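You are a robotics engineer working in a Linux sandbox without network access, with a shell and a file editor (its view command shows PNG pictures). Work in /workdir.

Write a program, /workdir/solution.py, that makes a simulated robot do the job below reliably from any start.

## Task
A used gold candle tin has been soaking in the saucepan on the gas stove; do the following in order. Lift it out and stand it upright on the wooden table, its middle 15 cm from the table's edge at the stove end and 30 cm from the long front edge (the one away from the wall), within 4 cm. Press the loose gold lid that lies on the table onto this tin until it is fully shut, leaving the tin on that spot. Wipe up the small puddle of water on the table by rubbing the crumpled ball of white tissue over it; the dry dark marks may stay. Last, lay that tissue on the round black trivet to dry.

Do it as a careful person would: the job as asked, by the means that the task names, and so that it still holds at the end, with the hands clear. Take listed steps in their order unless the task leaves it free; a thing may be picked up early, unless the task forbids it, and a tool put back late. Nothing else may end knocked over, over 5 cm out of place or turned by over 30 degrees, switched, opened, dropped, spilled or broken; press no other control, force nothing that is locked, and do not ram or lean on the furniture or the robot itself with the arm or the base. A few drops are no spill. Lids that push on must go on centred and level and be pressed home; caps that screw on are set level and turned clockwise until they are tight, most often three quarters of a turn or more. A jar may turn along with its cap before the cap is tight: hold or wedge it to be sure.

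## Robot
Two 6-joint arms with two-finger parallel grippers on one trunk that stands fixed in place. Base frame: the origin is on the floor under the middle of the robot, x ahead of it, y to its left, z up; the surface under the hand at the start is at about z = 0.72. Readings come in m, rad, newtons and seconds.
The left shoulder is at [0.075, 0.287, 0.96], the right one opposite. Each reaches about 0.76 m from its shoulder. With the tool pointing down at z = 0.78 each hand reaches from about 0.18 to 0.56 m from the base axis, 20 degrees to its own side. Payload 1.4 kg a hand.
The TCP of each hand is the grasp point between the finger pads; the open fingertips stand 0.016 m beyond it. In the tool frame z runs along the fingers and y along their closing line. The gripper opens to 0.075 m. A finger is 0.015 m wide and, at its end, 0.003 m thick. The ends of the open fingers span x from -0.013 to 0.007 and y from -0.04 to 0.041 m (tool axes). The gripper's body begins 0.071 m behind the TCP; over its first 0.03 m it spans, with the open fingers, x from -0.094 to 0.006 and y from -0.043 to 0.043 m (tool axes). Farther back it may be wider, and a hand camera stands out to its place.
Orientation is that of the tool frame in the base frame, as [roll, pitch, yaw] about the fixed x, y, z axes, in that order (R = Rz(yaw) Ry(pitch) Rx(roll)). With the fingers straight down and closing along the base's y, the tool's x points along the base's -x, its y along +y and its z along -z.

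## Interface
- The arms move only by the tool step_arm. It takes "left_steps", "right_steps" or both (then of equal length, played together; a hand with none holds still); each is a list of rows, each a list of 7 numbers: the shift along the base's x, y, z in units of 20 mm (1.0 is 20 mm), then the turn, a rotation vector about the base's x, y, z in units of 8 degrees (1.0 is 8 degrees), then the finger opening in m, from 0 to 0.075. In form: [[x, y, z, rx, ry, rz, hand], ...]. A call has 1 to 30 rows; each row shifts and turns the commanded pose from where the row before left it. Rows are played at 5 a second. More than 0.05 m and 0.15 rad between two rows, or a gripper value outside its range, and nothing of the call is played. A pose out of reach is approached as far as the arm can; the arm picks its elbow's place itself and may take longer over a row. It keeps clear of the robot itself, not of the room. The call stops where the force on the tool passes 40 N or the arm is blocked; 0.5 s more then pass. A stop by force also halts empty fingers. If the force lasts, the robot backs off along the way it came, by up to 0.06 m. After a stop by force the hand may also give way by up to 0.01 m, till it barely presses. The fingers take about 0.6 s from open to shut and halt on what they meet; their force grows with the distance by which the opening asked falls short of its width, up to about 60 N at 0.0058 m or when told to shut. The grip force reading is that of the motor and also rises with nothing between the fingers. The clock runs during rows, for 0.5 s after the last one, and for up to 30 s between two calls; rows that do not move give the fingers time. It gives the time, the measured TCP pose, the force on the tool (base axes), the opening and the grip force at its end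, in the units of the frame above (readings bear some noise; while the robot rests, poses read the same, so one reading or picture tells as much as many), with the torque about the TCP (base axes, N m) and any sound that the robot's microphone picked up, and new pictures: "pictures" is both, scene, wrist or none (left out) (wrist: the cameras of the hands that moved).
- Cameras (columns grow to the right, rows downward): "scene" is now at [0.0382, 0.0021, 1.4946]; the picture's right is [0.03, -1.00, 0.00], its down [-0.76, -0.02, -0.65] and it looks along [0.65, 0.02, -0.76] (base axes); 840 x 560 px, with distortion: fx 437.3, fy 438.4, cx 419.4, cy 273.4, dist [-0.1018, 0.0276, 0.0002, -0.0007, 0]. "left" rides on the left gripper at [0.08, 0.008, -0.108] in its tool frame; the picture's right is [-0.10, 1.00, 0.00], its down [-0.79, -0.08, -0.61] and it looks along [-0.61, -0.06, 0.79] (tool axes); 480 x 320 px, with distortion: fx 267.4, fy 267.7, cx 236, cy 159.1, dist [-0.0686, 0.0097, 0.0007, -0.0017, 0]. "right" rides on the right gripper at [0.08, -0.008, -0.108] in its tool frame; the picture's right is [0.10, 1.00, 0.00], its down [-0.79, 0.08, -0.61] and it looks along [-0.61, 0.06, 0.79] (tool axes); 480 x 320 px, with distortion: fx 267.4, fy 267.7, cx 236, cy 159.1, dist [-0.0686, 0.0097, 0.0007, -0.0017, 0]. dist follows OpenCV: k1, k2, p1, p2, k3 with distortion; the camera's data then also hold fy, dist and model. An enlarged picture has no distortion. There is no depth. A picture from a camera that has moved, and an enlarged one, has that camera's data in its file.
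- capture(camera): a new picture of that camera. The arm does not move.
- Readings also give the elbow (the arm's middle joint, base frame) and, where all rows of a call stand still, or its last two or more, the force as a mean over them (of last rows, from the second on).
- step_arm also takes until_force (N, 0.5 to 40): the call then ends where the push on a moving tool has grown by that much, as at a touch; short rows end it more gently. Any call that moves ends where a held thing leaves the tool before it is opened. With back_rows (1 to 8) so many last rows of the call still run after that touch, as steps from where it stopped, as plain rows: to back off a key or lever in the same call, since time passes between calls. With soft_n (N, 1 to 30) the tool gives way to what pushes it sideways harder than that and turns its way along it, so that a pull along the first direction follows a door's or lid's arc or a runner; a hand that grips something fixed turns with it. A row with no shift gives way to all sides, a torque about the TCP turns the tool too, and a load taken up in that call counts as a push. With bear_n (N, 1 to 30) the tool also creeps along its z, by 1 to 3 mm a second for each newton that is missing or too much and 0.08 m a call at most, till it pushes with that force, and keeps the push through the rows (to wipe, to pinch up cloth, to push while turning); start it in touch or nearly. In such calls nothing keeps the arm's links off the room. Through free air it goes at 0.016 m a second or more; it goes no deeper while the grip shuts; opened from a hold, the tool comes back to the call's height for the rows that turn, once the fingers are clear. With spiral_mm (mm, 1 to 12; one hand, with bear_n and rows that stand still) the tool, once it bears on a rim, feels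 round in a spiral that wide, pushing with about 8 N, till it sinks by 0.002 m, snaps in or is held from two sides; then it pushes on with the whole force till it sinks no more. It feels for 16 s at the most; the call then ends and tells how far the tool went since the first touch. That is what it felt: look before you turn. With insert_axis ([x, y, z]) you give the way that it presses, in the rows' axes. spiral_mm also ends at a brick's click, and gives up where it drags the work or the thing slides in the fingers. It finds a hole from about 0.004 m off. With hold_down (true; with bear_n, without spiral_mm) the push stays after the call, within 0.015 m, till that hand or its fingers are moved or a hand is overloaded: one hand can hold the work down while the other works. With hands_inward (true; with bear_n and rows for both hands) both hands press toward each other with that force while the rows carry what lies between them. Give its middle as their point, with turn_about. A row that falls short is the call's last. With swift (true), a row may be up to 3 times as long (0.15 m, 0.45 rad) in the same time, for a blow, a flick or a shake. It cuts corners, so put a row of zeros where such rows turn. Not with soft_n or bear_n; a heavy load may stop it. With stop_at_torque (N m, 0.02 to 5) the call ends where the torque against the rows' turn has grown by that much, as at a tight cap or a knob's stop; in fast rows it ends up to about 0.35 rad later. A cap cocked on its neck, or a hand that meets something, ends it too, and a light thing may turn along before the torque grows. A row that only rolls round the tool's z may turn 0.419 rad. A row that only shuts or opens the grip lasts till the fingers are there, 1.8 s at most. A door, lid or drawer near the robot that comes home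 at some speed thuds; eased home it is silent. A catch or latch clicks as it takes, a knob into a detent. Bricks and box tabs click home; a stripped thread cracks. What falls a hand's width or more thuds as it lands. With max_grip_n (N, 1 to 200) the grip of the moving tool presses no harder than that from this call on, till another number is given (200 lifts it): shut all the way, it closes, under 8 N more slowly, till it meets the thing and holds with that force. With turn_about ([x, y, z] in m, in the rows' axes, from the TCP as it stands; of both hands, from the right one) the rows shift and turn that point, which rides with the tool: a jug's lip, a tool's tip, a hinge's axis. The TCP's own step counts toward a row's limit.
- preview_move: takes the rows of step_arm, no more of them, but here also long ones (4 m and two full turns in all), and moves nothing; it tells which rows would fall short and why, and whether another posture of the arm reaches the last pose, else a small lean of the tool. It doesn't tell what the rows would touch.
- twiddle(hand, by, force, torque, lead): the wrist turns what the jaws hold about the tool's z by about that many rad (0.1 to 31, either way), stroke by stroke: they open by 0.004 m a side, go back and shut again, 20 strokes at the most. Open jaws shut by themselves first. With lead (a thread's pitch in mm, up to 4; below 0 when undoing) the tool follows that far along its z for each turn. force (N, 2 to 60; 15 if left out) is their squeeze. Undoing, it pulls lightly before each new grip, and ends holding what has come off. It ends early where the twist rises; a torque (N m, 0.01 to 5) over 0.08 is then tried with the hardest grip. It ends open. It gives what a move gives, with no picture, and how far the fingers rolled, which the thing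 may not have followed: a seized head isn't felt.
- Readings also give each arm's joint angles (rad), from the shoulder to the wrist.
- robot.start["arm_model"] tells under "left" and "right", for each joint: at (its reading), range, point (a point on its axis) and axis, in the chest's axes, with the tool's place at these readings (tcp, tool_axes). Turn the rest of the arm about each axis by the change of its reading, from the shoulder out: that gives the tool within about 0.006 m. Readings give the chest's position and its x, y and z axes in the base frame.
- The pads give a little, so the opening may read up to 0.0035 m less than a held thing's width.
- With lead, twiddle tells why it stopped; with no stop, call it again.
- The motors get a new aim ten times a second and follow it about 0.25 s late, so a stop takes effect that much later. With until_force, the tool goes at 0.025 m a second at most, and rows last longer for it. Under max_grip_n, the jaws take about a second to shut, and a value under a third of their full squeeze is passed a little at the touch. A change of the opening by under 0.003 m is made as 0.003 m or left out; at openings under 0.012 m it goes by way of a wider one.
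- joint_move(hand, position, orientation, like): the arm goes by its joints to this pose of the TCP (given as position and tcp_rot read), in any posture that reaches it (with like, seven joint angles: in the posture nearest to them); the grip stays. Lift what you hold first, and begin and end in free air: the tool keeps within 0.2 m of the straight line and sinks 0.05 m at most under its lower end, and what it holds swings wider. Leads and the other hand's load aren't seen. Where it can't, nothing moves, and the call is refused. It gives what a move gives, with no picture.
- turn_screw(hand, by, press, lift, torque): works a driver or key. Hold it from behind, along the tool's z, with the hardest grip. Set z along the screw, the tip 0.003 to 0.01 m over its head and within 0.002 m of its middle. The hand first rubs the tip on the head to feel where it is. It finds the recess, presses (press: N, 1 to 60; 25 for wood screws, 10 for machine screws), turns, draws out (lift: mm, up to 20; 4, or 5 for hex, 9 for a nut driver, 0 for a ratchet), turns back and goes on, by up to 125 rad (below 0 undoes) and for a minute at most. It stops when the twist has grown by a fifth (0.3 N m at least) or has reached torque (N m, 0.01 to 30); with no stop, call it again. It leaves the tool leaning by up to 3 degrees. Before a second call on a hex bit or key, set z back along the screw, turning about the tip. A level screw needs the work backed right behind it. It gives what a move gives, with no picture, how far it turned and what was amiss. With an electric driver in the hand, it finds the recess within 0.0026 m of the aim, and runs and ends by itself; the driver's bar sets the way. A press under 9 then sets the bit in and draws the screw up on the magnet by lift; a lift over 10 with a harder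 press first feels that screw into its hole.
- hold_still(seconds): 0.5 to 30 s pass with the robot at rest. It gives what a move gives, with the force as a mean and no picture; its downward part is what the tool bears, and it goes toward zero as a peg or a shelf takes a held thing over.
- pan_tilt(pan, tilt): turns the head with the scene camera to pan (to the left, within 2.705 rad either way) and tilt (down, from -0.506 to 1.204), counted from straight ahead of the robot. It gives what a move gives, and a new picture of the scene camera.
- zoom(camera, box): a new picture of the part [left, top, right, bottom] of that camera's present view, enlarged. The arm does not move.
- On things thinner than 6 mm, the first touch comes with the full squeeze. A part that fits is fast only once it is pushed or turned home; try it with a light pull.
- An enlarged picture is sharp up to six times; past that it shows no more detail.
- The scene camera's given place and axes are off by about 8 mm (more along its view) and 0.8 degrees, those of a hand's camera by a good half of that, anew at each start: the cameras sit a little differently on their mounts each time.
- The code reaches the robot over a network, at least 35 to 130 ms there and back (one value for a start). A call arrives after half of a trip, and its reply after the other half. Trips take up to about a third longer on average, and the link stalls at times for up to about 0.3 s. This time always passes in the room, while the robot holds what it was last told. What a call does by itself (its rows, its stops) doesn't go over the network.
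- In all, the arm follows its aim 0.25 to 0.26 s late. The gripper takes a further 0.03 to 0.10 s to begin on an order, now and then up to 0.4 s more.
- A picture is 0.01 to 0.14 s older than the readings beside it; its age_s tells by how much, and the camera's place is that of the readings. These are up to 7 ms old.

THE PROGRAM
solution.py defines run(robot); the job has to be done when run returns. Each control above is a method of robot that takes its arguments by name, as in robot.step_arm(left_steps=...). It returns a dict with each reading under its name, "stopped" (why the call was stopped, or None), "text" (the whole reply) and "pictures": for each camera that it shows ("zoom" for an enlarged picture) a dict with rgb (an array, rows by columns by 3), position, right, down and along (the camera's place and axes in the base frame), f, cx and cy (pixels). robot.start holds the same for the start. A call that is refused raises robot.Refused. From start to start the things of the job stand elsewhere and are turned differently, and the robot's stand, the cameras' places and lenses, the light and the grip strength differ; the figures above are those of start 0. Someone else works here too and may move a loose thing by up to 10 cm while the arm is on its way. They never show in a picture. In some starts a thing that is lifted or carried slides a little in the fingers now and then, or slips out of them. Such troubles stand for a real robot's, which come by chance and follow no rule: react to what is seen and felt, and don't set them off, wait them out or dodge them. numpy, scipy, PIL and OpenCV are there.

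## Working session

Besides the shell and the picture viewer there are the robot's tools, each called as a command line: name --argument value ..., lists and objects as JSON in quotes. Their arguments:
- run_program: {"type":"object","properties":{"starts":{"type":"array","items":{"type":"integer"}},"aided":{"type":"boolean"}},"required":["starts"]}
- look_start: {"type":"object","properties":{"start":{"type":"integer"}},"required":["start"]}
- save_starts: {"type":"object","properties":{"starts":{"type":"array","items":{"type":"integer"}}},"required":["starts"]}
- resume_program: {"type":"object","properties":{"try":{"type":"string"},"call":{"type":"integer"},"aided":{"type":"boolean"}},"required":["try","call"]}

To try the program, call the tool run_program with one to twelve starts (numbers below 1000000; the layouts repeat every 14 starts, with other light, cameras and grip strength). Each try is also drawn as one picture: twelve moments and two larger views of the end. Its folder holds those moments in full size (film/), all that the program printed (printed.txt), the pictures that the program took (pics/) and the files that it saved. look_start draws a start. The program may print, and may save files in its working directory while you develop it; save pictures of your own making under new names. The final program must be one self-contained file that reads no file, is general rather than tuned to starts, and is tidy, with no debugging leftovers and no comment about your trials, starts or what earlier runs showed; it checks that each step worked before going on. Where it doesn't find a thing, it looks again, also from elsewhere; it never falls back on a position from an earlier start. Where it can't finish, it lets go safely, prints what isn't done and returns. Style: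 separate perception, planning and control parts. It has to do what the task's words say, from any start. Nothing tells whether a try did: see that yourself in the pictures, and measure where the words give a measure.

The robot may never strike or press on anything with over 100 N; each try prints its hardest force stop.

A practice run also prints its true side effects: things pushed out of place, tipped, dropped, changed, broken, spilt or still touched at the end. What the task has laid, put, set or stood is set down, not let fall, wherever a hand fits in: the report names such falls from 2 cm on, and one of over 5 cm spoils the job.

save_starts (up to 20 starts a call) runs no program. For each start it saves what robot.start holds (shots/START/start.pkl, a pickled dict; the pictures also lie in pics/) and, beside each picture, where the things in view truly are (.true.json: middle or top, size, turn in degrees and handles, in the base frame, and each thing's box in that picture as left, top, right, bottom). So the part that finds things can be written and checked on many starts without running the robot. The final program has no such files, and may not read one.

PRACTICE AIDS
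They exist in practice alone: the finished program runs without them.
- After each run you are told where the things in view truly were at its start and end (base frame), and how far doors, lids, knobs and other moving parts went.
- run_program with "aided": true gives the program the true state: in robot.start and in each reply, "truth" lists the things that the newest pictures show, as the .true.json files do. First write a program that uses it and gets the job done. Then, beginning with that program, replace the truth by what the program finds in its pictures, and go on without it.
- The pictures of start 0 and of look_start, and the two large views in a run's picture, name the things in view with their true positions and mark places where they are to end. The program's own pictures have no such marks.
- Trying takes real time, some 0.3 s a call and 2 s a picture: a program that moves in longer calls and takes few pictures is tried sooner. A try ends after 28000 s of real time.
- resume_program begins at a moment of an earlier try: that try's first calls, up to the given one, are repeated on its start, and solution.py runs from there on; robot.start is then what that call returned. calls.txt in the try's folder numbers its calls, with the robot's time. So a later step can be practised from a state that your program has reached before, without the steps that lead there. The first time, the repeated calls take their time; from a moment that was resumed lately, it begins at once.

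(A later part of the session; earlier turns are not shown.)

```bash
cd /workdir; ls; ls src dev runs; cat src/a_head.py src/b_view.py
```

```text
dev
pics
runs
shots
solution.py
src
start0
dev:
a.png
b.png
base.py
devwrap.py
e1.py
e2.py
e3.py
e4.py
e5.py
e6.py
jl.py
kin.py
m0.png
m1.png
m2.png
m3.png
mont.py
show.py
summ.py
t.py
util.py

runs:
002_start0
003_start0
004_start0
005_start0
006_start0
007_start0
008_start0
009_start0

src:
a_head.py
b_view.py
d_kin.py
e_ctl.py
"""Lift a candle tin out of a saucepan, lid it, wipe up a puddle and lay the tissue on the trivet.

Parts: geometry, perception (pictures -> places), planning (places -> hand poses),
control (hand poses -> motor rows) and the job, which ties them together.
Lengths are in metres, angles in radians, places in the robot's base frame.
"""
from dataclasses import dataclass

import cv2
import numpy as np
from scipy import ndimage
from scipy.optimize import least_squares
from scipy.spatial.transform import Rotation

TABLE_Z = 0.72
TIN_RADIUS, TIN_HEIGHT = 0.034, 0.054
RIM_RADIUS = 0.033
LID_RADIUS, LID_HEIGHT = 0.0355, 0.012
PAN_RADIUS = 0.090
TRIVET_RADIUS, TRIVET_HEIGHT = 0.09, 0.018
SPOT_FROM_END, SPOT_FROM_FRONT = 0.15, 0.30
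OPEN = 0.075
TIP = np.array([0.007, 0.0, 0.016])  # the fingertips' corner on the camera's side, tool frame
UP = np.array([0.0, 0.0, 1.0])


# ----------------------------------------------------------------------------------------------
# Geometry
# ----------------------------------------------------------------------------------------------

def unit(v):
    return v / np.linalg.norm(v, axis=-1, keepdims=True)


def turn(rotvec):
    return Rotation.from_rotvec(rotvec).as_matrix()


def rotvec(matrix):
    return Rotation.from_matrix(matrix).as_rotvec()


def angle_between(a, b):
    return float(np.arctan2(np.linalg.norm(np.cross(a, b)), a @ b))


def align(a, b):
    """The least rotation that takes direction a to direction b."""
    axis = np.cross(a, b)
    size = np.linalg.norm(axis)
    return np.eye(3) if size < 1e-9 else turn(axis / size * angle_between(a, b))


def at_height(point, z):
    return np.array([point[0], point[1], z])


def flat_distance(a, b):
    return float(np.hypot(a[0] - b[0], a[1] - b[1]))


def heading(yaw):
    return np.array([np.cos(yaw), np.sin(yaw), 0.0])


def tool_axes(yaw, tilt):
    """Fingers that close level and lean by tilt from straight down toward the heading yaw."""
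    return turn(UP * yaw) @ turn([0.0, -tilt, 0.0]) @ np.diag([-1.0, 1.0, -1.0])


@dataclass
class Ring:
    """A circle in space; support is the share of its outline that a picture showed."""
    centre: np.ndarray
    normal: np.ndarray
    radius: float
    support: float = 0.0

    def spokes(self, count):
        t = np.linspace(0, 2 * np.pi, count, endpoint=False)
        return np.c_[np.cos(t), np.sin(t), 0 * t] @ align(UP, self.normal).T

    def points(self, count):
        return self.centre + self.radius * self.spokes(count)


# ----------------------------------------------------------------------------------------------
# Perception
# ----------------------------------------------------------------------------------------------

class View:
    """A picture with its lens and the camera's place (axes: rows right, down, along)."""

    def __init__(self, picture, position=None, axes=None):
        self.rgb = np.asarray(picture["rgb"], np.float32)
        self.size = np.array(self.rgb.shape[1::-1])
        self.position = np.array(picture["position"] if position is None else position, float)
        if axes is None:
            axes = Rotation.from_matrix([picture["right"], picture["down"], picture["along"]]).as_matrix()
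        self.axes = axes
        self.focal = np.array([picture["f"], picture.get("fy", picture["f"])], float)
        self.middle = np.array([picture["cx"], picture["cy"]], float)
        self.dist = np.array(picture.get("dist", np.zeros(5)), float)

    def project(self, points):
        local = (np.asarray(points) - self.position) @ self.axes.T
        x, y = np.moveaxis(local[..., :2] / np.maximum(local[..., 2:], 1e-3), -1, 0)
        if self.dist.any():
            k1, k2, p1, p2, k3 = self.dist
            r2 = np.minimum(x * x + y * y, 2.0)
            gain = 1 + r2 * (k1 + r2 * (k2 + r2 * k3))
            x, y = (x * gain + 2 * p1 * x * y + p2 * (r2 + 2 * x * x),
                    y * gain + 2 * p2 * x * y + p1 * (r2 + 2 * y * y))
        return np.stack([x, y], -1) * self.focal + self.middle

    def rays(self, pixels):
        pixels = np.asarray(pixels, float)
        flat = ((pixels - self.middle) / self.focal).reshape(-1, 1, 2)
        flat = cv2.undistortPoints(flat, np.eye(3), self.dist).reshape(pixels.shape)
        return unit(np.concatenate([flat, np.ones(flat.shape[:-1] + (1,))], -1) @ self.axes)

    def on_level(self, pixels, z):
        rays = self.rays(pixels)
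        return self.position + rays * (z - self.position[2]) / rays[..., 2:]

    def inside(self, pixels, margin=0):
        return np.all((pixels >= margin) & (pixels <= self.size - 1 - margin), axis=-1)

    def pixel_size(self, point):
        return float((point - self.position) @ self.axes[2]) / self.focal[0]

    def box_around(self, points, margin=0.0):
        """A zoom box of the picture's own shape that holds the points."""
        pixels = self.project(points)
        low, high = pixels.min(0), pixels.max(0)
        share = np.clip(((high - low) * (1 + margin) / self.size).max(), 1 / 6, 1.0)
        span = share * self.size
        corner = np.clip((low + high - span) / 2, 0, self.size - span)
        return [int(v) for v in np.r_[corner, corner + span]]


def blur(image, sigma):
    return cv2.GaussianBlur(image, (0, 0), sigma)


def sample(image, pixels):
    return ndimage.map_coordinates(image, [pixels[..., 1], pixels[..., 0]], order=1, mode="nearest")


def derivative(image, du, dv):
    return cv2.Sobel(image.astype(np.float32), cv2.CV_32F, du, dv, scale=1 / 8 if du + dv == 1 else 1 / 4)


class StepEdges:
    """Answers where a quantity falls off in a given direction, as at the border of a bright patch."""

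    def __init__(self, image, contrast, sigma=1.2):
        smooth = blur(image / contrast, sigma) * sigma * np.sqrt(2 * np.pi)
        self.maps = [-derivative(smooth, 1, 0), -derivative(smooth, 0, 1)]

    @staticmethod
    def weights(normals):
        return [normals[..., 0], normals[..., 1]]


class LineEdges:
    """Answers where a thin bright line runs across a given direction."""

    def __init__(self, image, contrast, sigma):
        smooth = blur(image / contrast, sigma) * 2 * sigma ** 2
        uu, uv, vv = (-derivative(smooth, *order) for order in ((2, 0), (1, 1), (0, 2)))
        self.maps = [uu, uv, vv]

    @staticmethod
    def weights(normals):
        u, v = normals[..., 0], normals[..., 1]
        return [u * u, 2 * u * v, v * v]


def outline(view, ring, count):
    """The ring's pixels and, at each, the direction that points out of the ring."""
    pixels = view.project(ring.points(count))
    along = np.roll(pixels, -1, 0) - np.roll(pixels, 1, 0)
    normals = unit(np.c_[along[:, 1], -along[:, 0]] + 1e-9)
    return pixels, normals * np.sign(np.sum(normals * (pixels - pixels.mean(0))))


def leaned(normal, a, b):
    return align(UP, normal) @ unit(np.array([a, b, 1.0]))


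def ring_candidates(view, edges, guess, across, along, lean, keep=6):
    """The best places for the ring on a grid across and along the line of sight."""
    sight = unit(guess.centre - view.position)
    side = unit(np.cross(sight, view.axes[1]))
    distance = np.linalg.norm(guess.centre - view.position)
    step = max(guess.radius / 18, 2 * view.pixel_size(guess.centre))
    spread = 2 * int(np.ceil(0.7 * step / view.pixel_size(guess.centre))) + 1
    directions = np.array([heading(a)[:2] for a in np.arange(16) * np.pi / 8])
    votes = np.array([cv2.dilate(np.clip(sum(float(w) * m for w, m in zip(edges.weights(d), edges.maps)), 0, 1),
                                 np.ones((spread, spread), np.uint8)) for d in directions])
    votes = np.pad(votes, ((0, 0), (1, 1), (1, 1)))

    def span(limit, pitch):
        return np.linspace(-limit, limit, 2 * int(round(limit / pitch)) + 1) if limit > pitch / 2 else [0.0]

    a, b, c = (g.reshape(-1, 1) for g in np.meshgrid(
        span(across, step), span(across, step), span(along, step * distance / guess.radius)))
    centres = guess.centre + a * side + b * np.cross(sight, side) + c * sight
    found = []
    for tip in span(lean, 0.07):
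        ring = Ring(guess.centre, turn(side * tip) @ guess.normal, guess.radius)
        bins = np.argmax(outline(view, ring, 48)[1] @ directions.T, axis=1)
        pixels = view.project(centres[:, None] + ring.radius * ring.spokes(48))
        u, v = np.moveaxis(np.clip(np.rint(pixels) + 1, 0, view.size + 1).astype(int), -1, 0)
        scores = votes[bins, v, u].mean(1)
        found += [Ring(centres[i], ring.normal, ring.radius, scores[i]) for i in np.argsort(-scores)[:200]]
    best = []
    for ring in sorted(found, key=lambda r: -r.support):
        if len(best) < keep and all(np.linalg.norm(np.cross(ring.centre - r.centre, sight)) > 1.5 * step for r in best):
            best.append(ring)
    return best, spread


def refine_ring(view, edges, ring, guess, along, lean, window):
    """Pulls the ring onto the nearest edges; the guess holds what the picture leaves open."""
    count = 120
    sight = unit(guess.centre - view.position)

    def shifted(x):
        return Ring(ring.centre + x[:3], leaned(ring.normal, x[3], x[4]), ring.radius)

    def residuals(trial):
        return np.r_[np.sum((view.project(trial.points(count)) - targets) * normals, axis=1),
                     (trial.normal - guess.normal) / max(lean, 1e-3),
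                     (trial.centre - guess.centre) @ sight / max(along, 1e-4)]

    for reach in (window, 0.6 * window + 1, 3.0, 2.0):
        pixels, normals = outline(view, ring, count)
        offsets = np.linspace(-reach, reach, 2 * int(4 * reach) + 1)
        probes = pixels[:, None] + offsets[:, None] * normals[:, None]
        answer = sum(w[:, None] * sample(m, probes) for w, m in zip(edges.weights(normals), edges.maps))
        peak = answer.argmax(1)
        strength = np.clip(answer.max(1), 0, 1) * view.inside(pixels, 3) * (peak > 0) * (peak < len(offsets) - 1)
        targets = pixels + offsets[peak, None] * normals
        start = residuals(ring)
        slopes = np.array([residuals(shifted(x)) - start for x in np.eye(5) * 1e-4]).T / 1e-4
        misses = start
        for scale in reach * np.array([1.0, 0.6, 0.4, 0.25, 0.25]):
            weights = np.r_[strength / (1 + (misses[:count] / scale) ** 2), np.ones(4)]
            x = -np.linalg.solve(slopes.T * weights @ slopes + np.eye(5), slopes.T * weights @ start)
            misses = start + slopes @ x
        ring = shifted(x)
        ring.support = float(np.mean(strength * np.exp(-0.5 * misses[:count] ** 2)))
    return ring


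def fit_ring(view, edges, guess, across, along, lean):
    """The ring of the guess's size that the picture supports best, within the given limits of the guess."""
    candidates, spread = ring_candidates(view, edges, guess, across, along, lean)
    return max((refine_ring(view, edges, ring, guess, along, lean, spread) for ring in candidates),
               key=lambda ring: ring.support)


def wood_ratios(rgb):
    """Green and blue of the wood as shares of its red, in this camera's colour cast."""
    r, g, b = np.moveaxis(blur(rgb, 1.5) + 1, -1, 0)
    wood = (r > 60) & (r < 250) & (g < 0.88 * r) & (g > 0.5 * r) & (b < 0.85 * g)
    if wood.mean() < 0.02:
        return 0.71, 0.42
    return float(np.median((g / r)[wood])), float(np.median((b / r)[wood]))


def paleness(rgb):
    """How much less orange each pixel is than the wood; shade and light leave it alone."""
    green, blue = wood_ratios(rgb)
    r, g, b = np.moveaxis(blur(rgb, 0.8) + 6, -1, 0)
    return np.log(g / r / green) + 0.5 * np.log(b / r / blue)


def lid_edges(view, _place):
    """The lid's top is much paler than the wood, which its side mirrors."""
    return StepEdges(np.clip(paleness(view.rgb), -0.1, 0.55), 0.22)


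def rim_edges(view, place):
    """The tin's rolled rim shows as a thin bright line."""
    brightness = np.log(view.rgb[..., :2].mean(-1) + 25)
    return LineEdges(brightness, 0.10, float(np.clip(0.0004 / view.pixel_size(place), 1.0, 2.2)))


def camera_from_fingertips(view, gap):
    """The hand camera's true place in the tool frame, from the open fingertips seen against the wood.

    The view is in tool axes. Returns None unless both tips show cleanly.
    """
    pitch = 0.0001
    xs, ys = np.arange(0.020, -0.016, -pitch), np.arange(-0.06, 0.06, pitch)
    grid = np.stack(np.broadcast_arrays(xs[:, None], ys[None, :], TIP[2]), -1)
    warmth = sample(blur(view.rgb[..., 0] - 0.6 * view.rgb[..., 2], 1.0), view.project(grid))
    apexes, faces = [], []
    for sign in (-1, 1):
        near = (sign * ys > gap / 2 - 0.013) & (sign * ys < gap / 2 + 0.02)
        patch, across = warmth[:, near][:, ::sign], ys[near][::sign]
        dark, bright = np.percentile(patch[-60:], 15), np.median(patch[:120])
        labels, _ = ndimage.label(ndimage.binary_opening(patch < (dark + bright) / 2, iterations=2))
        sizes = np.bincount(labels[-20:].ravel(), minlength=2)
        finger = labels == 1 + sizes[1:].argmax()
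        top = finger.any(1).argmax()
        if bright - dark < 20 or not 5 < top < len(xs) - 100:
            return None
        inner = across[finger[top + 30:top + 90].argmax(1)]
        if np.ptp(inner) > 0.002 or not 0.002 < finger[top + 25].sum() * pitch < 0.007:
            return None
        apexes.append(xs[top])
        faces.append(np.median(inner))
    if abs(apexes[0] - apexes[1]) > 0.002:
        return None
    seen = np.array([np.mean(apexes), np.mean(faces), TIP[2]])
    return TIP - (seen - view.position) * gap / (faces[1] - faces[0])
```

```bash
cd /workdir; cat src/d_kin.py src/e_ctl.py dev/devwrap.py
```

```text
# ----------------------------------------------------------------------------------------------
# Planning
# ----------------------------------------------------------------------------------------------

class Kinematics:
    """One arm's six moving joints, from the shoulder to the wrist."""

    ELBOW = 2

    def __init__(self, model, chest):
        limits = np.array(model["range"])
        self.moving = np.flatnonzero(limits[:, 1] > limits[:, 0])
        self.low, self.high = limits[self.moving].T
        self.zero = np.array(model["at"])[self.moving]
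        self.points = np.array(model["point"])[self.moving] + chest
        self.axes = unit(np.array(model["axis"])[self.moving])
        self.tcp = np.array(model["tcp"]) + chest
        self.tool = Rotation.from_matrix(np.array(model["tool_axes"]).T).as_matrix()

    def forward(self, joints):
        """The tool's place and axes, and their change with each joint."""
        rotation, shift, points, axes = np.eye(3), np.zeros(3), [], []
        for point, axis, step in zip(self.points, self.axes, turn(self.axes * (joints - self.zero)[:, None])):
            points.append(rotation @ point + shift)
            axes.append(rotation @ axis)
            rotation = rotation @ step
            shift = points[-1] - rotation @ point
        place = rotation @ self.tcp + shift
        return place, rotation @ self.tool, np.c_[np.cross(axes, place - np.array(points)), axes].T

    def inverse(self, place, axes, seed, margin=-0.03):
        """Joint angles for the pose that keep the margin from their limits, or None."""
        joints = np.array(seed, float)
        for _ in range(40):
            here, facing, jacobian = self.forward(joints)
            miss = np.r_[place - here, rotvec(axes @ facing.T)]
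            if np.abs(miss).max() < 2e-5:
                fits = np.all(joints >= self.low + margin) and np.all(joints <= self.high - margin)
                return joints if fits else None
            step = np.linalg.solve(jacobian.T @ jacobian + 1e-5 * np.eye(6), jacobian.T @ miss)
            joints = np.clip(joints + step / max(1.0, np.abs(step).max() / 0.4), self.low - 0.03, self.high + 0.03)
        return None

    def bearing(self, place):
        """The heading from the shoulder to the place."""
        return float(np.arctan2(*(place - self.points[0])[1::-1]))

    def solve(self, place, axes, margin=0.05):
        """Joint angles for the pose in the elbow-up posture, or None."""
        swing = self.zero[0] + self.axes[0, 2] * (self.bearing(place) - self.bearing(self.points[3]))
        return self.inverse(place, axes, [swing, 0.7, 1.5, 0.6, np.pi / 2, 0.0], margin)


# ----------------------------------------------------------------------------------------------
# Control
# ----------------------------------------------------------------------------------------------

class Setback(Exception):
    """A step did not work out; the job looks again and decides what to do next."""


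class Link:
    """The robot's controls, remembering the newest readings."""

    def __init__(self, robot):
        self.robot = robot
        self.readings = robot.start

    def call(self, control, **arguments):
        try:
            reply = getattr(self.robot, control)(**arguments)
        except self.robot.Refused as refusal:
            raise Setback(f"{control} was refused: {refusal}") from refusal
        if "left_position" in reply:
            self.readings = reply
        return reply


class Arm:
    """One soft arm. Each joint trails its aim by a friction band, which is learnt and made up for."""

    ROW_SHIFT, ROW_TURN = 0.02, np.radians(8)
    BAND = np.array([0.002, 0.014, 0.010, 0.009, 0.003, 0.002])
    STIFFNESS = np.array([80.0, 80.0, 80.0, 40.0, 20.0, 20.0])
    LEAST_STEP = np.array([0.0004, 0.0008, 0.0012, 0.0015, 0.0015, 0.002])

    def __init__(self, link, side):
        self.link, self.side = link, side
        start = link.readings
        self.kinematics = Kinematics(start["arm_model"][side], np.array(start["chest position"]))
        self.aim = self.pose()
        self.sag, self.band = np.zeros(6), self.BAND.copy()
        self.opening = OPEN
        place, axes = self.pose()
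        camera = View(start["pictures"][side])
        self.lens = start["pictures"][side]
        self.camera_place, self.camera_axes = (camera.position - place) @ axes, camera.axes @ axes
        self.calibrated = False

    def read(self, name):
        return np.array(self.link.readings[f"{self.side}_{name}"], float)

    def pose(self):
        return self.read("position"), Rotation.from_euler("xyz", self.read("tcp_rot")).as_matrix()

    def gap(self):
        return float(self.read("finger_gap"))

    def joints(self):
        read = self.read("joint angles")[self.kinematics.moving]
        matched = self.kinematics.inverse(*self.pose(), read)
        return read if matched is None else matched

    def play(self, aims, **options):
        """Plays one row for each aimed pose; tells why the arm stopped, if it did."""
        rows = []
        for place, axes in aims:
            shift, swing = place - self.aim[0], rotvec(axes @ self.aim[1].T)
            parts = int(max(np.linalg.norm(shift) / 0.045, np.linalg.norm(swing) / 0.14)) + 1
            row = np.r_[shift / self.ROW_SHIFT, swing / self.ROW_TURN] / parts
            rows += [row.tolist() + [self.opening]] * parts
            self.aim = place, axes
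        for first in range(0, len(rows), 30):
            reply = self.link.call("step_arm", **{f"{self.side}_steps": rows[first:first + 30]}, **options)
            if reply["stopped"]:
                self.aim, self.sag = self.pose(), np.zeros(6)
                return reply["stopped"]
        return None

    def move(self, place, axes, speed=0.12, straight=True, **options):
        """Takes the tool to the pose, on a straight line or else by the shortest way of its joints."""
        here, facing = self.pose()
        start = self.joints()
        goal = self.kinematics.inverse(place, axes, start) if straight else self.kinematics.solve(place, axes, 0.0)
        if goal is None:
            raise Setback(f"the {self.side} hand does not reach {place.round(3)}")
        swing = rotvec(axes @ facing.T)
        count = int(max(np.linalg.norm(place - here), 0.2 * np.linalg.norm(swing)) / (0.2 * speed)) + 1
        shares = np.linspace(0, 1, count + 1 + (count > 2))
        if count > 2:
            shares = 0.5 * shares + 0.25 * (1 - np.cos(np.pi * shares))
        path = [start]
        for share in shares[1:]:
            point = start + share * (goal - start)
            if straight:
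                exact = self.kinematics.inverse(here + share * (place - here), turn(share * swing) @ facing, point)
                point = point if exact is None else exact
            path.append(point)
        steps = np.diff(path, axis=0)
        ways = np.sign(steps) * (np.abs(steps) * len(steps) > self.LEAST_STEP)
        aims = np.array(path) + self.sag + self.band * np.vstack([ways[:1], ways])
        stopped = self.play([self.kinematics.forward(aim)[:2] for aim in aims], **options)
        if not stopped:
            self.learn_friction(aims[-1], start, ways[-1], steps[-1] * len(steps))
        return stopped

    def learn_friction(self, aim, start, ways, pace):
        reached = self.joints()
        surprise = aim - reached - self.sag - self.band * ways
        slid = ((reached - start) * ways > 0.003) & (np.abs(pace) > 0.003)
        short = (surprise * ways > 0) & (ways != 0)
        surprise = np.clip(surprise, -0.03, 0.03) * np.where(slid, 1.0, 0.5 * short)
        self.sag += 0.35 * surprise
        self.band = np.clip(self.band + 0.1 * surprise * ways, 0.3 * self.BAND, 2.5 * self.BAND)

    def go(self, place, axes, speed=0.12, straight=True, within=None):
        """A move through free air; with within, it is trimmed until the tool reads that near."""
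        for _ in range(4):
            stopped = self.move(place, axes, speed, straight)
            if stopped:
                raise Setback(f"the {self.side} arm stopped: {stopped}")
            if within is None or np.linalg.norm(self.pose()[0] - place) < within:
                return

    def bearing_aim(self, joints, force):
        """The aim with which the tool, resting on something at these joints, pushes with the force."""
        torques = self.kinematics.forward(joints)[2][:3].T @ force
        stretch = torques / self.STIFFNESS
        return self.kinematics.forward(joints + self.sag + stretch + np.clip(stretch, -self.band, self.band))[:2]

    def relax(self):
        """Takes the load off the joints without moving the tool."""
        self.play([self.kinematics.forward(self.joints() + self.sag)[:2]])

    def fingers(self, opening, **options):
        self.opening = opening
        self.play([self.aim] * 4, **options)
        return self.gap()

    def mounted(self, picture):
        place, axes = self.pose()
        return View(picture, place + axes @ self.camera_place, self.camera_axes @ axes.T)

    def look(self, points=None, margin=0.3):
        """The hand camera's picture, enlarged round the points if any are given."""
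        if points is None:
            return self.mounted(self.link.call("capture", camera=self.side)["pictures"][self.side])
        box = self.mounted(self.lens).box_around(points, margin)
        return self.mounted(self.link.call("zoom", camera=self.side, box=box)["pictures"]["zoom"])

    def calibrate_camera(self):
        """Finds how the hand camera sits on its mount, from the open fingertips."""
        place, axes = self.pose()
        corners = np.array([[x, y, TIP[2]] for x in (0.02, -0.016) for y in (-0.058, 0.058)])
        view = self.look(place + corners @ axes.T, 0.0)
        view.position, view.axes = self.camera_place, self.camera_axes
        found = camera_from_fingertips(view, self.gap())
        if found is not None and np.linalg.norm(found - self.camera_place) < 0.018:
            self.camera_place, self.calibrated = found, True
        return self.calibrated



# ---- development only ----
import pickle as _pk
class _Log:
    def __init__(s,robot):
        s.r=robot; s.start=robot.start; s.Refused=robot.Refused; s.n=0; s.truth={}; s._t(robot.start)
        _pk.dump(('start',{},robot.start),open('log.pkl','wb'))
    def _t(s,o):
        for t in o.get('truth',[]) or []:
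            if t['name']=='tin lid' and abs(t['size'][0]-0.071)>1e-4: continue
            s.truth[t['name']]=t
    def __getattr__(s,name):
        f=getattr(s.r,name)
        def g(**kw):
            out=f(**kw); s.n+=1; s._t(out)
            with open('log.pkl','ab') as h: _pk.dump((name,kw,out),h)
            if out.get('stopped'): print(s.n,'STOPPED',out['stopped'])
            for l in out.get('text','').split('\n'):
                if 'sound' in l or 'hear' in l or 'micro' in l: print(s.n,l)
            return out
        return g
np.set_printoptions(linewidth=200,suppress=True,precision=4)
```

```bash
cd /workdir; cat dev/e4.py dev/e6.py dev/util.py dev/show.py dev/summ.py
```

```text
def tr(b,*names):
    for n in names:
        t=b.truth[n]; print('   truth',n,t['centre'],'tilt',t.get('tilt'),t.get('foot_top_z'))
def servo(b,arm,ring,edges,yaw,tilt,fwd,heights,name):
    across=0.025
    for k,h in enumerate(heights):
        v=arm.look(ring.points(12),0.7 if k==0 else 0.3)
        ring=fit_ring(v,edges(v,ring.centre),ring,across,across,0.08 if k==0 else 0.03); across=0.008
        C=align(UP,ring.normal); R=C@tool_axes(yaw,tilt)
        p,Rm=arm.pose(); F=C@turn(UP*yaw)
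        print(b.n,name,'sup',round(ring.support,2),'c',ring.centre,'n',np.degrees(ring.normal[:2]).round(1),'ring-tcp (fwd,lat,up)',((ring.centre-p)@F*1e3).round(1),'rot',np.degrees(rotvec(R@Rm.T)).round(1))
        if h is None: break
        tgt=ring.centre+F@np.array([-fwd,0,h])
        arm.go(tgt,R,0.06)
        print('      err',((arm.pose()[0]-tgt)@F*1e3).round(1),'sag',(arm.sag*1e3).round(),'band',(arm.band*1e3).round())
    return ring
def run(robot):
    b=_Log(robot); link=Link(b); L,Rr=Arm(link,'left'),Arm(link,'right'); r=np.radians
    L.go(np.array([0.26,0.48,0.99]),tool_axes(r(20),r(10)),0.2,False)
    Rr.go(np.array([0.24,-0.52,0.99]),tool_axes(r(-30),r(10)),0.2,False)
    link.call('pan_tilt',pan=-0.1,tilt=1.0)
    tin=np.array(b.truth['used tin']['centre'])+[0,0,0.027]; lid=np.array(b.truth['tin lid']['centre'])+[0,0,0.006]
    spot=np.array(b.truth['table middle']['top'])+[-0.156,0.085,0]
    ys=L.kinematics.bearing(spot)
    for tilt in r(np.arange(22,40,2)):
        q=L.kinematics.solve(spot+UP*0.13,tool_axes(ys,tilt))
        if q is not None and q[2]>0.6: break
    print('tilt',np.degrees(tilt))
    L.go(spot+UP*0.2-0.05*heading(ys),tool_axes(ys,tilt),0.2,False)
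    L.go(spot+UP*0.1-0.04*heading(ys),tool_axes(ys,tilt))
    print(L.camera_place,L.calibrate_camera(),L.camera_place)
    L.go(spot+UP*0.2-0.05*heading(ys),tool_axes(ys,tilt))
    yt=L.kinematics.bearing(tin)
    L.go(at_height(tin,0.92),tool_axes(yt,tilt),0.2,False)
    L.go(tin+UP*0.065,tool_axes(yt,tilt))
    ring=servo(b,L,Ring(tin,UP,RIM_RADIUS),rim_edges,yt,tilt,0.003,[0.04,0.026,0.024,-0.010,None],'tin')
    print('gap',L.fingers(0.0,max_grip_n=25),L.read('grip_force')); tr(b,'used tin')
    p,R=L.pose(); L.go(p+UP*0.115,R,0.08)
    rel=(ring.centre-p)@R; nrel=ring.normal@R; p,R=L.pose()
    ring=servo(b,L,Ring(p+R@rel,R@nrel,RIM_RADIUS),rim_edges,yt,tilt,0,[None],'held'); tr(b,'used tin')
    L.go(spot+UP*0.18-0.02*heading(ys),tool_axes(ys,tilt),0.12,False)
    L.go(spot+UP*0.075,tool_axes(ys,tilt),0.1); link.call('capture',camera='scene'); tr(b,'used tin'); print(L.pose()[0],L.read('ft_force'))
    print(L.move(spot+UP*0.02,tool_axes(ys,tilt),0.02,until_force=6)); print(link.readings['text'])
    link.call('capture',camera='scene'); tr(b,'used tin')
    L.play([L.aim]*3); print(L.pose()[0],L.read('ft_force'))
    L.fingers(OPEN); print(L.pose()[0],L.read('ft_force'))
    p,R=L.pose(); L.go(p+UP*0.06,R,0.05); link.call('capture',camera='scene'); tr(b,'used tin')
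    L.go(spot+UP*0.2-0.05*heading(ys),tool_axes(ys,tilt))
    L.go(np.array([0.26,0.48,0.99]),tool_axes(r(20),r(10)),0.2,False)
    v=View(link.call('capture',camera='scene')['pictures']['scene']); tr(b,'used tin')
    link.call('zoom',camera='scene',box=v.box_around(Ring(spot+UP*0.04,UP,0.06).points(8)))
    yl=Rr.kinematics.bearing(lid)+r(25)
    for tilt in r(np.arange(26,48,2)):
        q=Rr.kinematics.solve(lid+UP*0.06,tool_axes(yl,tilt))
        if q is not None and q[2]>0.6: break
    print('tilt',np.degrees(tilt))
    c=spot+[0.0,-0.12,0.1]
    Rr.go(c+UP*0.08,tool_axes(r(0),r(15)),0.2,False); Rr.go(c,tool_axes(r(0),r(15)))
    print(Rr.camera_place,Rr.calibrate_camera(),Rr.camera_place)
    Rr.go(lid+UP*0.12-0.03*heading(yl),tool_axes(yl,tilt),0.15,False)
    Rr.go(lid+UP*0.065-0.005*heading(yl),tool_axes(yl,tilt))
    ring=servo(b,Rr,Ring(lid,UP,LID_RADIUS),lambda v,c:lid_edges(v),yl,tilt,0.005,[0.04,0.026,0.024,0.007,None],'lid')
    print('gap',Rr.fingers(0.0,max_grip_n=25),Rr.read('grip_force')); 
    ring=servo(b,Rr,ring,lambda v,c:lid_edges(v),yl,tilt,0.005,[None],'lid gripped'); tr(b,'tin lid')
    p,R=Rr.pose(); Rr.go(p+UP*0.04,R,0.05)
    rel=(ring.centre-p)@R; nrel=ring.normal@R; p,R=Rr.pose()
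    ring=servo(b,Rr,Ring(p+R@rel,R@nrel,LID_RADIUS),lambda v,c:lid_edges(v),yl,tilt,0,[None],'held'); tr(b,'tin lid')
    print('in tool',(ring.centre-p)@R,ring.normal@R)
    Rr.go(p+UP*0.06,R)
    tin=np.array(b.truth['used tin']['centre'])+[0,0,0.027]; yt=Rr.kinematics.bearing(tin)
    for h in (0.08,0.06,0.045):
        Rr.go(tin+UP*h,tool_axes(yt,tilt),0.1); Rr.look(np.r_[Ring(tin,UP,0.05).points(8),Ring(tin+UP*h,UP,0.045).points(8)],0.1); tr(b,'tin lid','used tin')
    link.call('zoom',camera='scene',box=v.box_around(Ring(spot+UP*0.06,UP,0.06).points(8)))
def run(robot):
    b=_Log(robot); now=robot.start
    old=_pk.load(open('/workdir/runs/005_start0/log.pkl','rb'))[2]
    b.start=old; link=Link(b); A=Arm(link,'right'); link.readings=now; A.aim=A.pose(); A.opening=0.0; r=np.radians
    A.camera_place=np.array([0.0827,-0.0128,-0.1179]); A.sag=np.array([0,-3,-7,8,0,-2])*1e-3
    yaw=A.kinematics.bearing(A.pose()[0]); F=turn(UP*yaw)
    held=Ring(np.array([-0.0008,0.0006,0.0101]),unit(np.array([-0.4399,0.0125,-0.898])),LID_RADIUS)
    rim=Ring(np.array([0.443,-0.092,0.774]),UP,RIM_RADIUS)
    def truth():
        l,t=b.truth['tin lid'],b.truth['used tin']; return (np.array(l['centre'])-t['centre']-UP*0.033)@F*1e3
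    def lidnow():
        p,R=A.pose(); return Ring(p+R@held.centre,R@held.normal,LID_RADIUS)
    def est():
        l=lidnow(); return (l.centre-l.normal*LID_HEIGHT-rim.centre)@(align(UP,rim.normal)@F)*1e3
    def goal(h,off):
        l=lidnow(); p,R=A.pose(); C=align(l.normal,rim.normal); R=C@R
        return rim.centre+rim.normal*(h+LID_HEIGHT)+F@off-R@held.centre,R
    def see(across,lean,tag):
        nonlocal rim,held
        v=A.look(np.r_[rim.points(12),lidnow().points(12)],0.15); p,R=A.pose()
        rim=fit_ring(v,rim_edges(v,rim.centre),rim,across,across,lean)
        l=fit_ring(v,lid_edges(v,None),lidnow(),0.003,0.003,0.03); held=Ring((l.centre-p)@R,l.normal@R,LID_RADIUS)
        print(b.n,tag,'rim',rim.centre,np.degrees(rim.normal[:2]).round(1),round(rim.support,2),'held',held.centre,np.degrees(held.normal[:2]).round(1),round(l.support,2),'est',est().round(1),'true',truth().round(1))
    offs=[(0,0),(0,1.5),(0,-2),(0,2.5),(2,0),(-2,0),(3,0),(-3,0),(1,1),(0,0)]
    for i,o in enumerate(offs):
        off=np.array([o[0],o[1],0])*1e-3
        A.go(*goal(0.042,off),0.05); see(0.012,0.05,'h42')
        A.go(*goal(0.022,off),0.05); see(0.003,0.003,'h22')
        for k in range(5):
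            A.go(*goal(0.005,off),0.04); e=est()
            print('     trim',e.round(1))
            if np.hypot(e[0]-o[0],e[1]-o[1])<0.8 and e[2]<8: break
        A.look(np.r_[rim.points(12),lidnow().points(12)],0.15); print('   hover est',est().round(1),'true',truth().round(1))
        s=A.sag.copy(),A.band.copy()
        A.move(*goal(-0.006,off),0.02); A.sag,A.band=s
        link.call('capture',camera='right'); print('RESULT',o,'est',est().round(1),'true',truth().round(1),A.read('ft_force'),b.truth['used tin']['centre'])
        p,R=A.pose(); A.go(p+UP*0.02,R,0.03)
import pickle, numpy as np, cv2, sys
sys.path.insert(0,'/workdir/dev')
from base import *
def load(run):
    L=[]
    with open(f'/workdir/runs/{run}/log.pkl','rb') as h:
        while True:
            try: L.append(pickle.load(h))
            except EOFError: break
    return L
def circ(c,r,n=90,R=np.eye(3)):
    t=np.linspace(0,2*np.pi,n,endpoint=False)
    return np.array(c)+np.c_[r*np.cos(t),r*np.sin(t),0*t]@R.T
def draw(im,uv,col=(0,255,0),k=1,rad=1):
    for u,v in uv:
        if abs(u)<5000 and abs(v)<5000: cv2.circle(im,(int(round(((u+.5)*k-.5)*16)),int(round(((v+.5)*k-.5)*16))),rad*16,col,-1,cv2.LINE_AA,4)
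def save(f,ims,cols=2):
    h=max(i.shape[0] for i in ims); w=max(i.shape[1] for i in ims); rows=(len(ims)+cols-1)//cols
    M=np.zeros((rows*h,cols*w,3),np.uint8)
    for n,i in enumerate(ims):
        if i.ndim==2: i=np.dstack([i]*3)
        M[n//cols*h:n//cols*h+i.shape[0],n%cols*w:n%cols*w+i.shape[1]]=i
    cv2.imwrite(f,M[...,::-1])
import sys
from util import *
# show.py run cols width n...
L=load(sys.argv[1]); cols,w=int(sys.argv[2]),int(sys.argv[3]); ims=[]
ns=[int(a) for a in sys.argv[4:]] or [n for n,l in enumerate(L) if l[2].get('pictures')]
for n in ns:
    for c,p in L[n][2]['pictures'].items():
        im=cv2.resize(p['rgb'],(w,w*2//3),interpolation=cv2.INTER_AREA); cv2.putText(im,str(n),(4,16),0,0.55,(0,255,0),1); ims.append(im)
save('/workdir/dev/a.png',ims,cols)
import json,glob,pickle,sys
import numpy as np
for s in map(int,sys.argv[1:]):
    th={}
    for f in glob.glob(f'shots/{s}/pics/*.true.json'):
        for t in json.load(open(f))['things']: th[t['name']]=t
    st=pickle.load(open(f'shots/{s}/start.pkl','rb'))
    print('==',s, 'L',st['left_position'],'R',st['right_position'],st['head pan, tilt'], st['chest position'])
    for n,t in th.items():
        print('   ',n,t.get('centre',t.get('top')),t.get('size'),t.get('yaw'),t.get('foot_top_z',t.get('top_z')),t.get('handles',''),t.get('lies_open',''))
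```

View /workdir/start0/pics/000_scene.png

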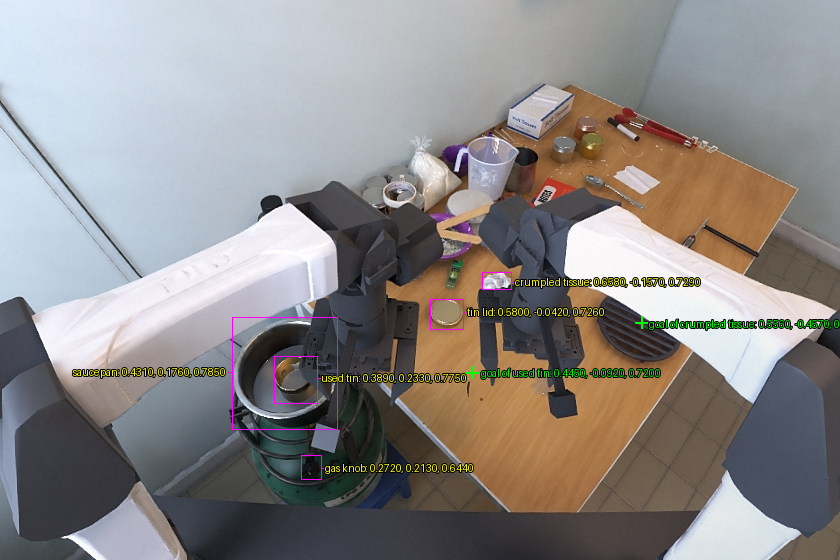

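```bash
cd /workdir; python3 dev/summ.py 0 1 3; cd dev; python3 show.py 002_start0 1 1260 5; cat base.py | head -80
```

```text
== 0 L [0.2609, 0.0818, 1.0048] R [0.308, -0.1277, 0.9694] [0.026, 0.866] [-0.0001, -0.0, 0.96]
    used tin [0.389, 0.233, 0.775] [0.068, 0.068, 0.054] -45.0 [0.748, 0.802]  
    table middle [0.601, -0.177, 0.72] [0.48, 0.17] -45.0 None  
    crumpled tissue [0.658, -0.157, 0.729] None None 0.74  0.61
    trivet [0.556, -0.457, 0.738] [0.122, 0.122] -122.0 None  
    saucepan [0.431, 0.176, 0.785] [0.336, 0.189, 0.087] -57.0 [0.742, 0.829] [[0.485, 0.094, 0.815]] 
    tin lid [0.58, -0.042, 0.726] [0.071, 0.071, 0.012] -45.0 [0.72, 0.732]  
    gas knob [0.272, 0.213, 0.644] None None None [[0.267, 0.212, 0.644]] 
== 1 L [0.2619, 0.4645, 0.9651] R [0.3449, -0.1899, 0.9683] [-0.201, 1.037] [0.0001, -0.0, 0.9602]
    used tin [0.424, 0.269, 0.775] [0.068, 0.068, 0.054] -45.0 [0.748, 0.802]  
    table middle [0.636, -0.141, 0.72] [0.48, 0.17] -45.0 None  
    crumpled tissue [0.694, -0.121, 0.729] None None 0.74  0.61
    trivet [0.574, -0.397, 0.729] [0.18, 0.18, 0.018] -117.0 [0.72, 0.738]  
    saucepan [0.467, 0.212, 0.785] [0.336, 0.189, 0.087] -57.0 [0.742, 0.829] [[0.52, 0.129, 0.815]] 
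    gas knob [0.308, 0.248, 0.644] None None None [[0.302, 0.247, 0.644]] 
    tin lid [0.615, -0.007, 0.726] [0.071, 0.071, 0.012] -45.0 [0.72, 0.732]  
== 3 L [0.3505, 0.493, 0.9162] R [0.2965, -0.1531, 1.0128] [0.136, 1.121] [0.0001, -0.0, 0.9601]
    used tin [0.424, 0.198, 0.775] [0.068, 0.068, 0.054] -45.0 [0.748, 0.802]  
    table middle [0.636, -0.212, 0.72] [0.48, 0.17] -45.0 None  
    crumpled tissue [0.694, -0.192, 0.729] None None 0.74  0.61
    saucepan [0.467, 0.141, 0.785] [0.336, 0.189, 0.087] -57.0 [0.742, 0.829] [[0.52, 0.059, 0.815]] 
    gas knob [0.308, 0.178, 0.644] None None None [[0.302, 0.176, 0.644]] 
    tin lid [0.615, -0.078, 0.726] [0.071, 0.071, 0.012] -45.0 [0.72, 0.732]  
    bottle cap [0.748, 0.29, 0.907] [0.043, 0.043, 0.017] -45.0 [0.898, 0.915]  
import numpy as np, pickle, cv2
from scipy.spatial.transform import Rotation as Rot
class Log:
    def __init__(s,robot):
        s.r=robot; s.start=robot.start; s.Refused=robot.Refused; s.n=0; s.last=robot.start
        pickle.dump(('start',{},robot.start),open('log.pkl','wb'))
    def __getattr__(s,name):
        f=getattr(s.r,name)
        def g(**kw):
            out=f(**kw); s.n+=1
            with open('log.pkl','ab') as h: pickle.dump((name,kw,out),h)
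            if 'left_position' in out: s.last=out
            return out
        return g
def toolR(yaw,tilt):
    return Rot.from_euler('z',yaw).as_matrix()@Rot.from_euler('y',-tilt).as_matrix()@np.diag([-1.,1,-1])
def pose(b,side):
    return np.array(b.last[side+'_position']),Rot.from_euler('xyz',b.last[side+'_tcp_rot']).as_matrix()
def goto(b,side,p,R,gap,step=0.03,it=1,**kw):
    for k in range(it):
        p0,R0=pose(b,side); d=np.array(p)-p0; w=Rot.from_matrix(R@R0.T).as_rotvec()
        n=int(max(1,np.ceil(np.linalg.norm(d)/step),np.ceil(np.linalg.norm(w)/0.12)))
        row=list(d/n/0.02)+list(w/n/np.radians(8))+[gap]
        rows=[[float(v) for v in row]]*n+[[0,0,0,0,0,0,gap]]
        while rows:
            o=b.step_arm(**{side+'_steps':rows[:30]},**kw); rows=rows[30:]
        p1,R1=pose(b,side)
        print(b.n,side,'err mm',((p1-p)*1e3).round(1),'deg',np.degrees(Rot.from_matrix(R1@R.T).as_rotvec()).round(1),'F',o[side+'_ft_force'],'q',o[side+'_joint angles'],o['stopped'])
    return o
def project(pic,P):
    M=np.array([pic['right'],pic['down'],pic['along']]); c=(np.atleast_2d(P)-pic['position'])@M.T
    K=np.array([[pic['f'],0,pic['cx']],[0,pic.get('fy',pic['f']),pic['cy']],[0,0,1.]])
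    return cv2.projectPoints(c.astype(float),np.zeros(3),np.zeros(3),K,np.array(pic.get('dist',np.zeros(5)),float))[0].reshape(-1,2)
def zoom_at(b,cam,pic,P,half):
    u,v=project(pic,P)[0]; H,W=pic['rgb'].shape[:2]
    box=[int(max(0,u-half*1.5)),int(max(0,v-half)),int(min(W,u+half*1.5)),int(min(H,v+half))]
    return b.zoom(camera=cam,box=box)
```

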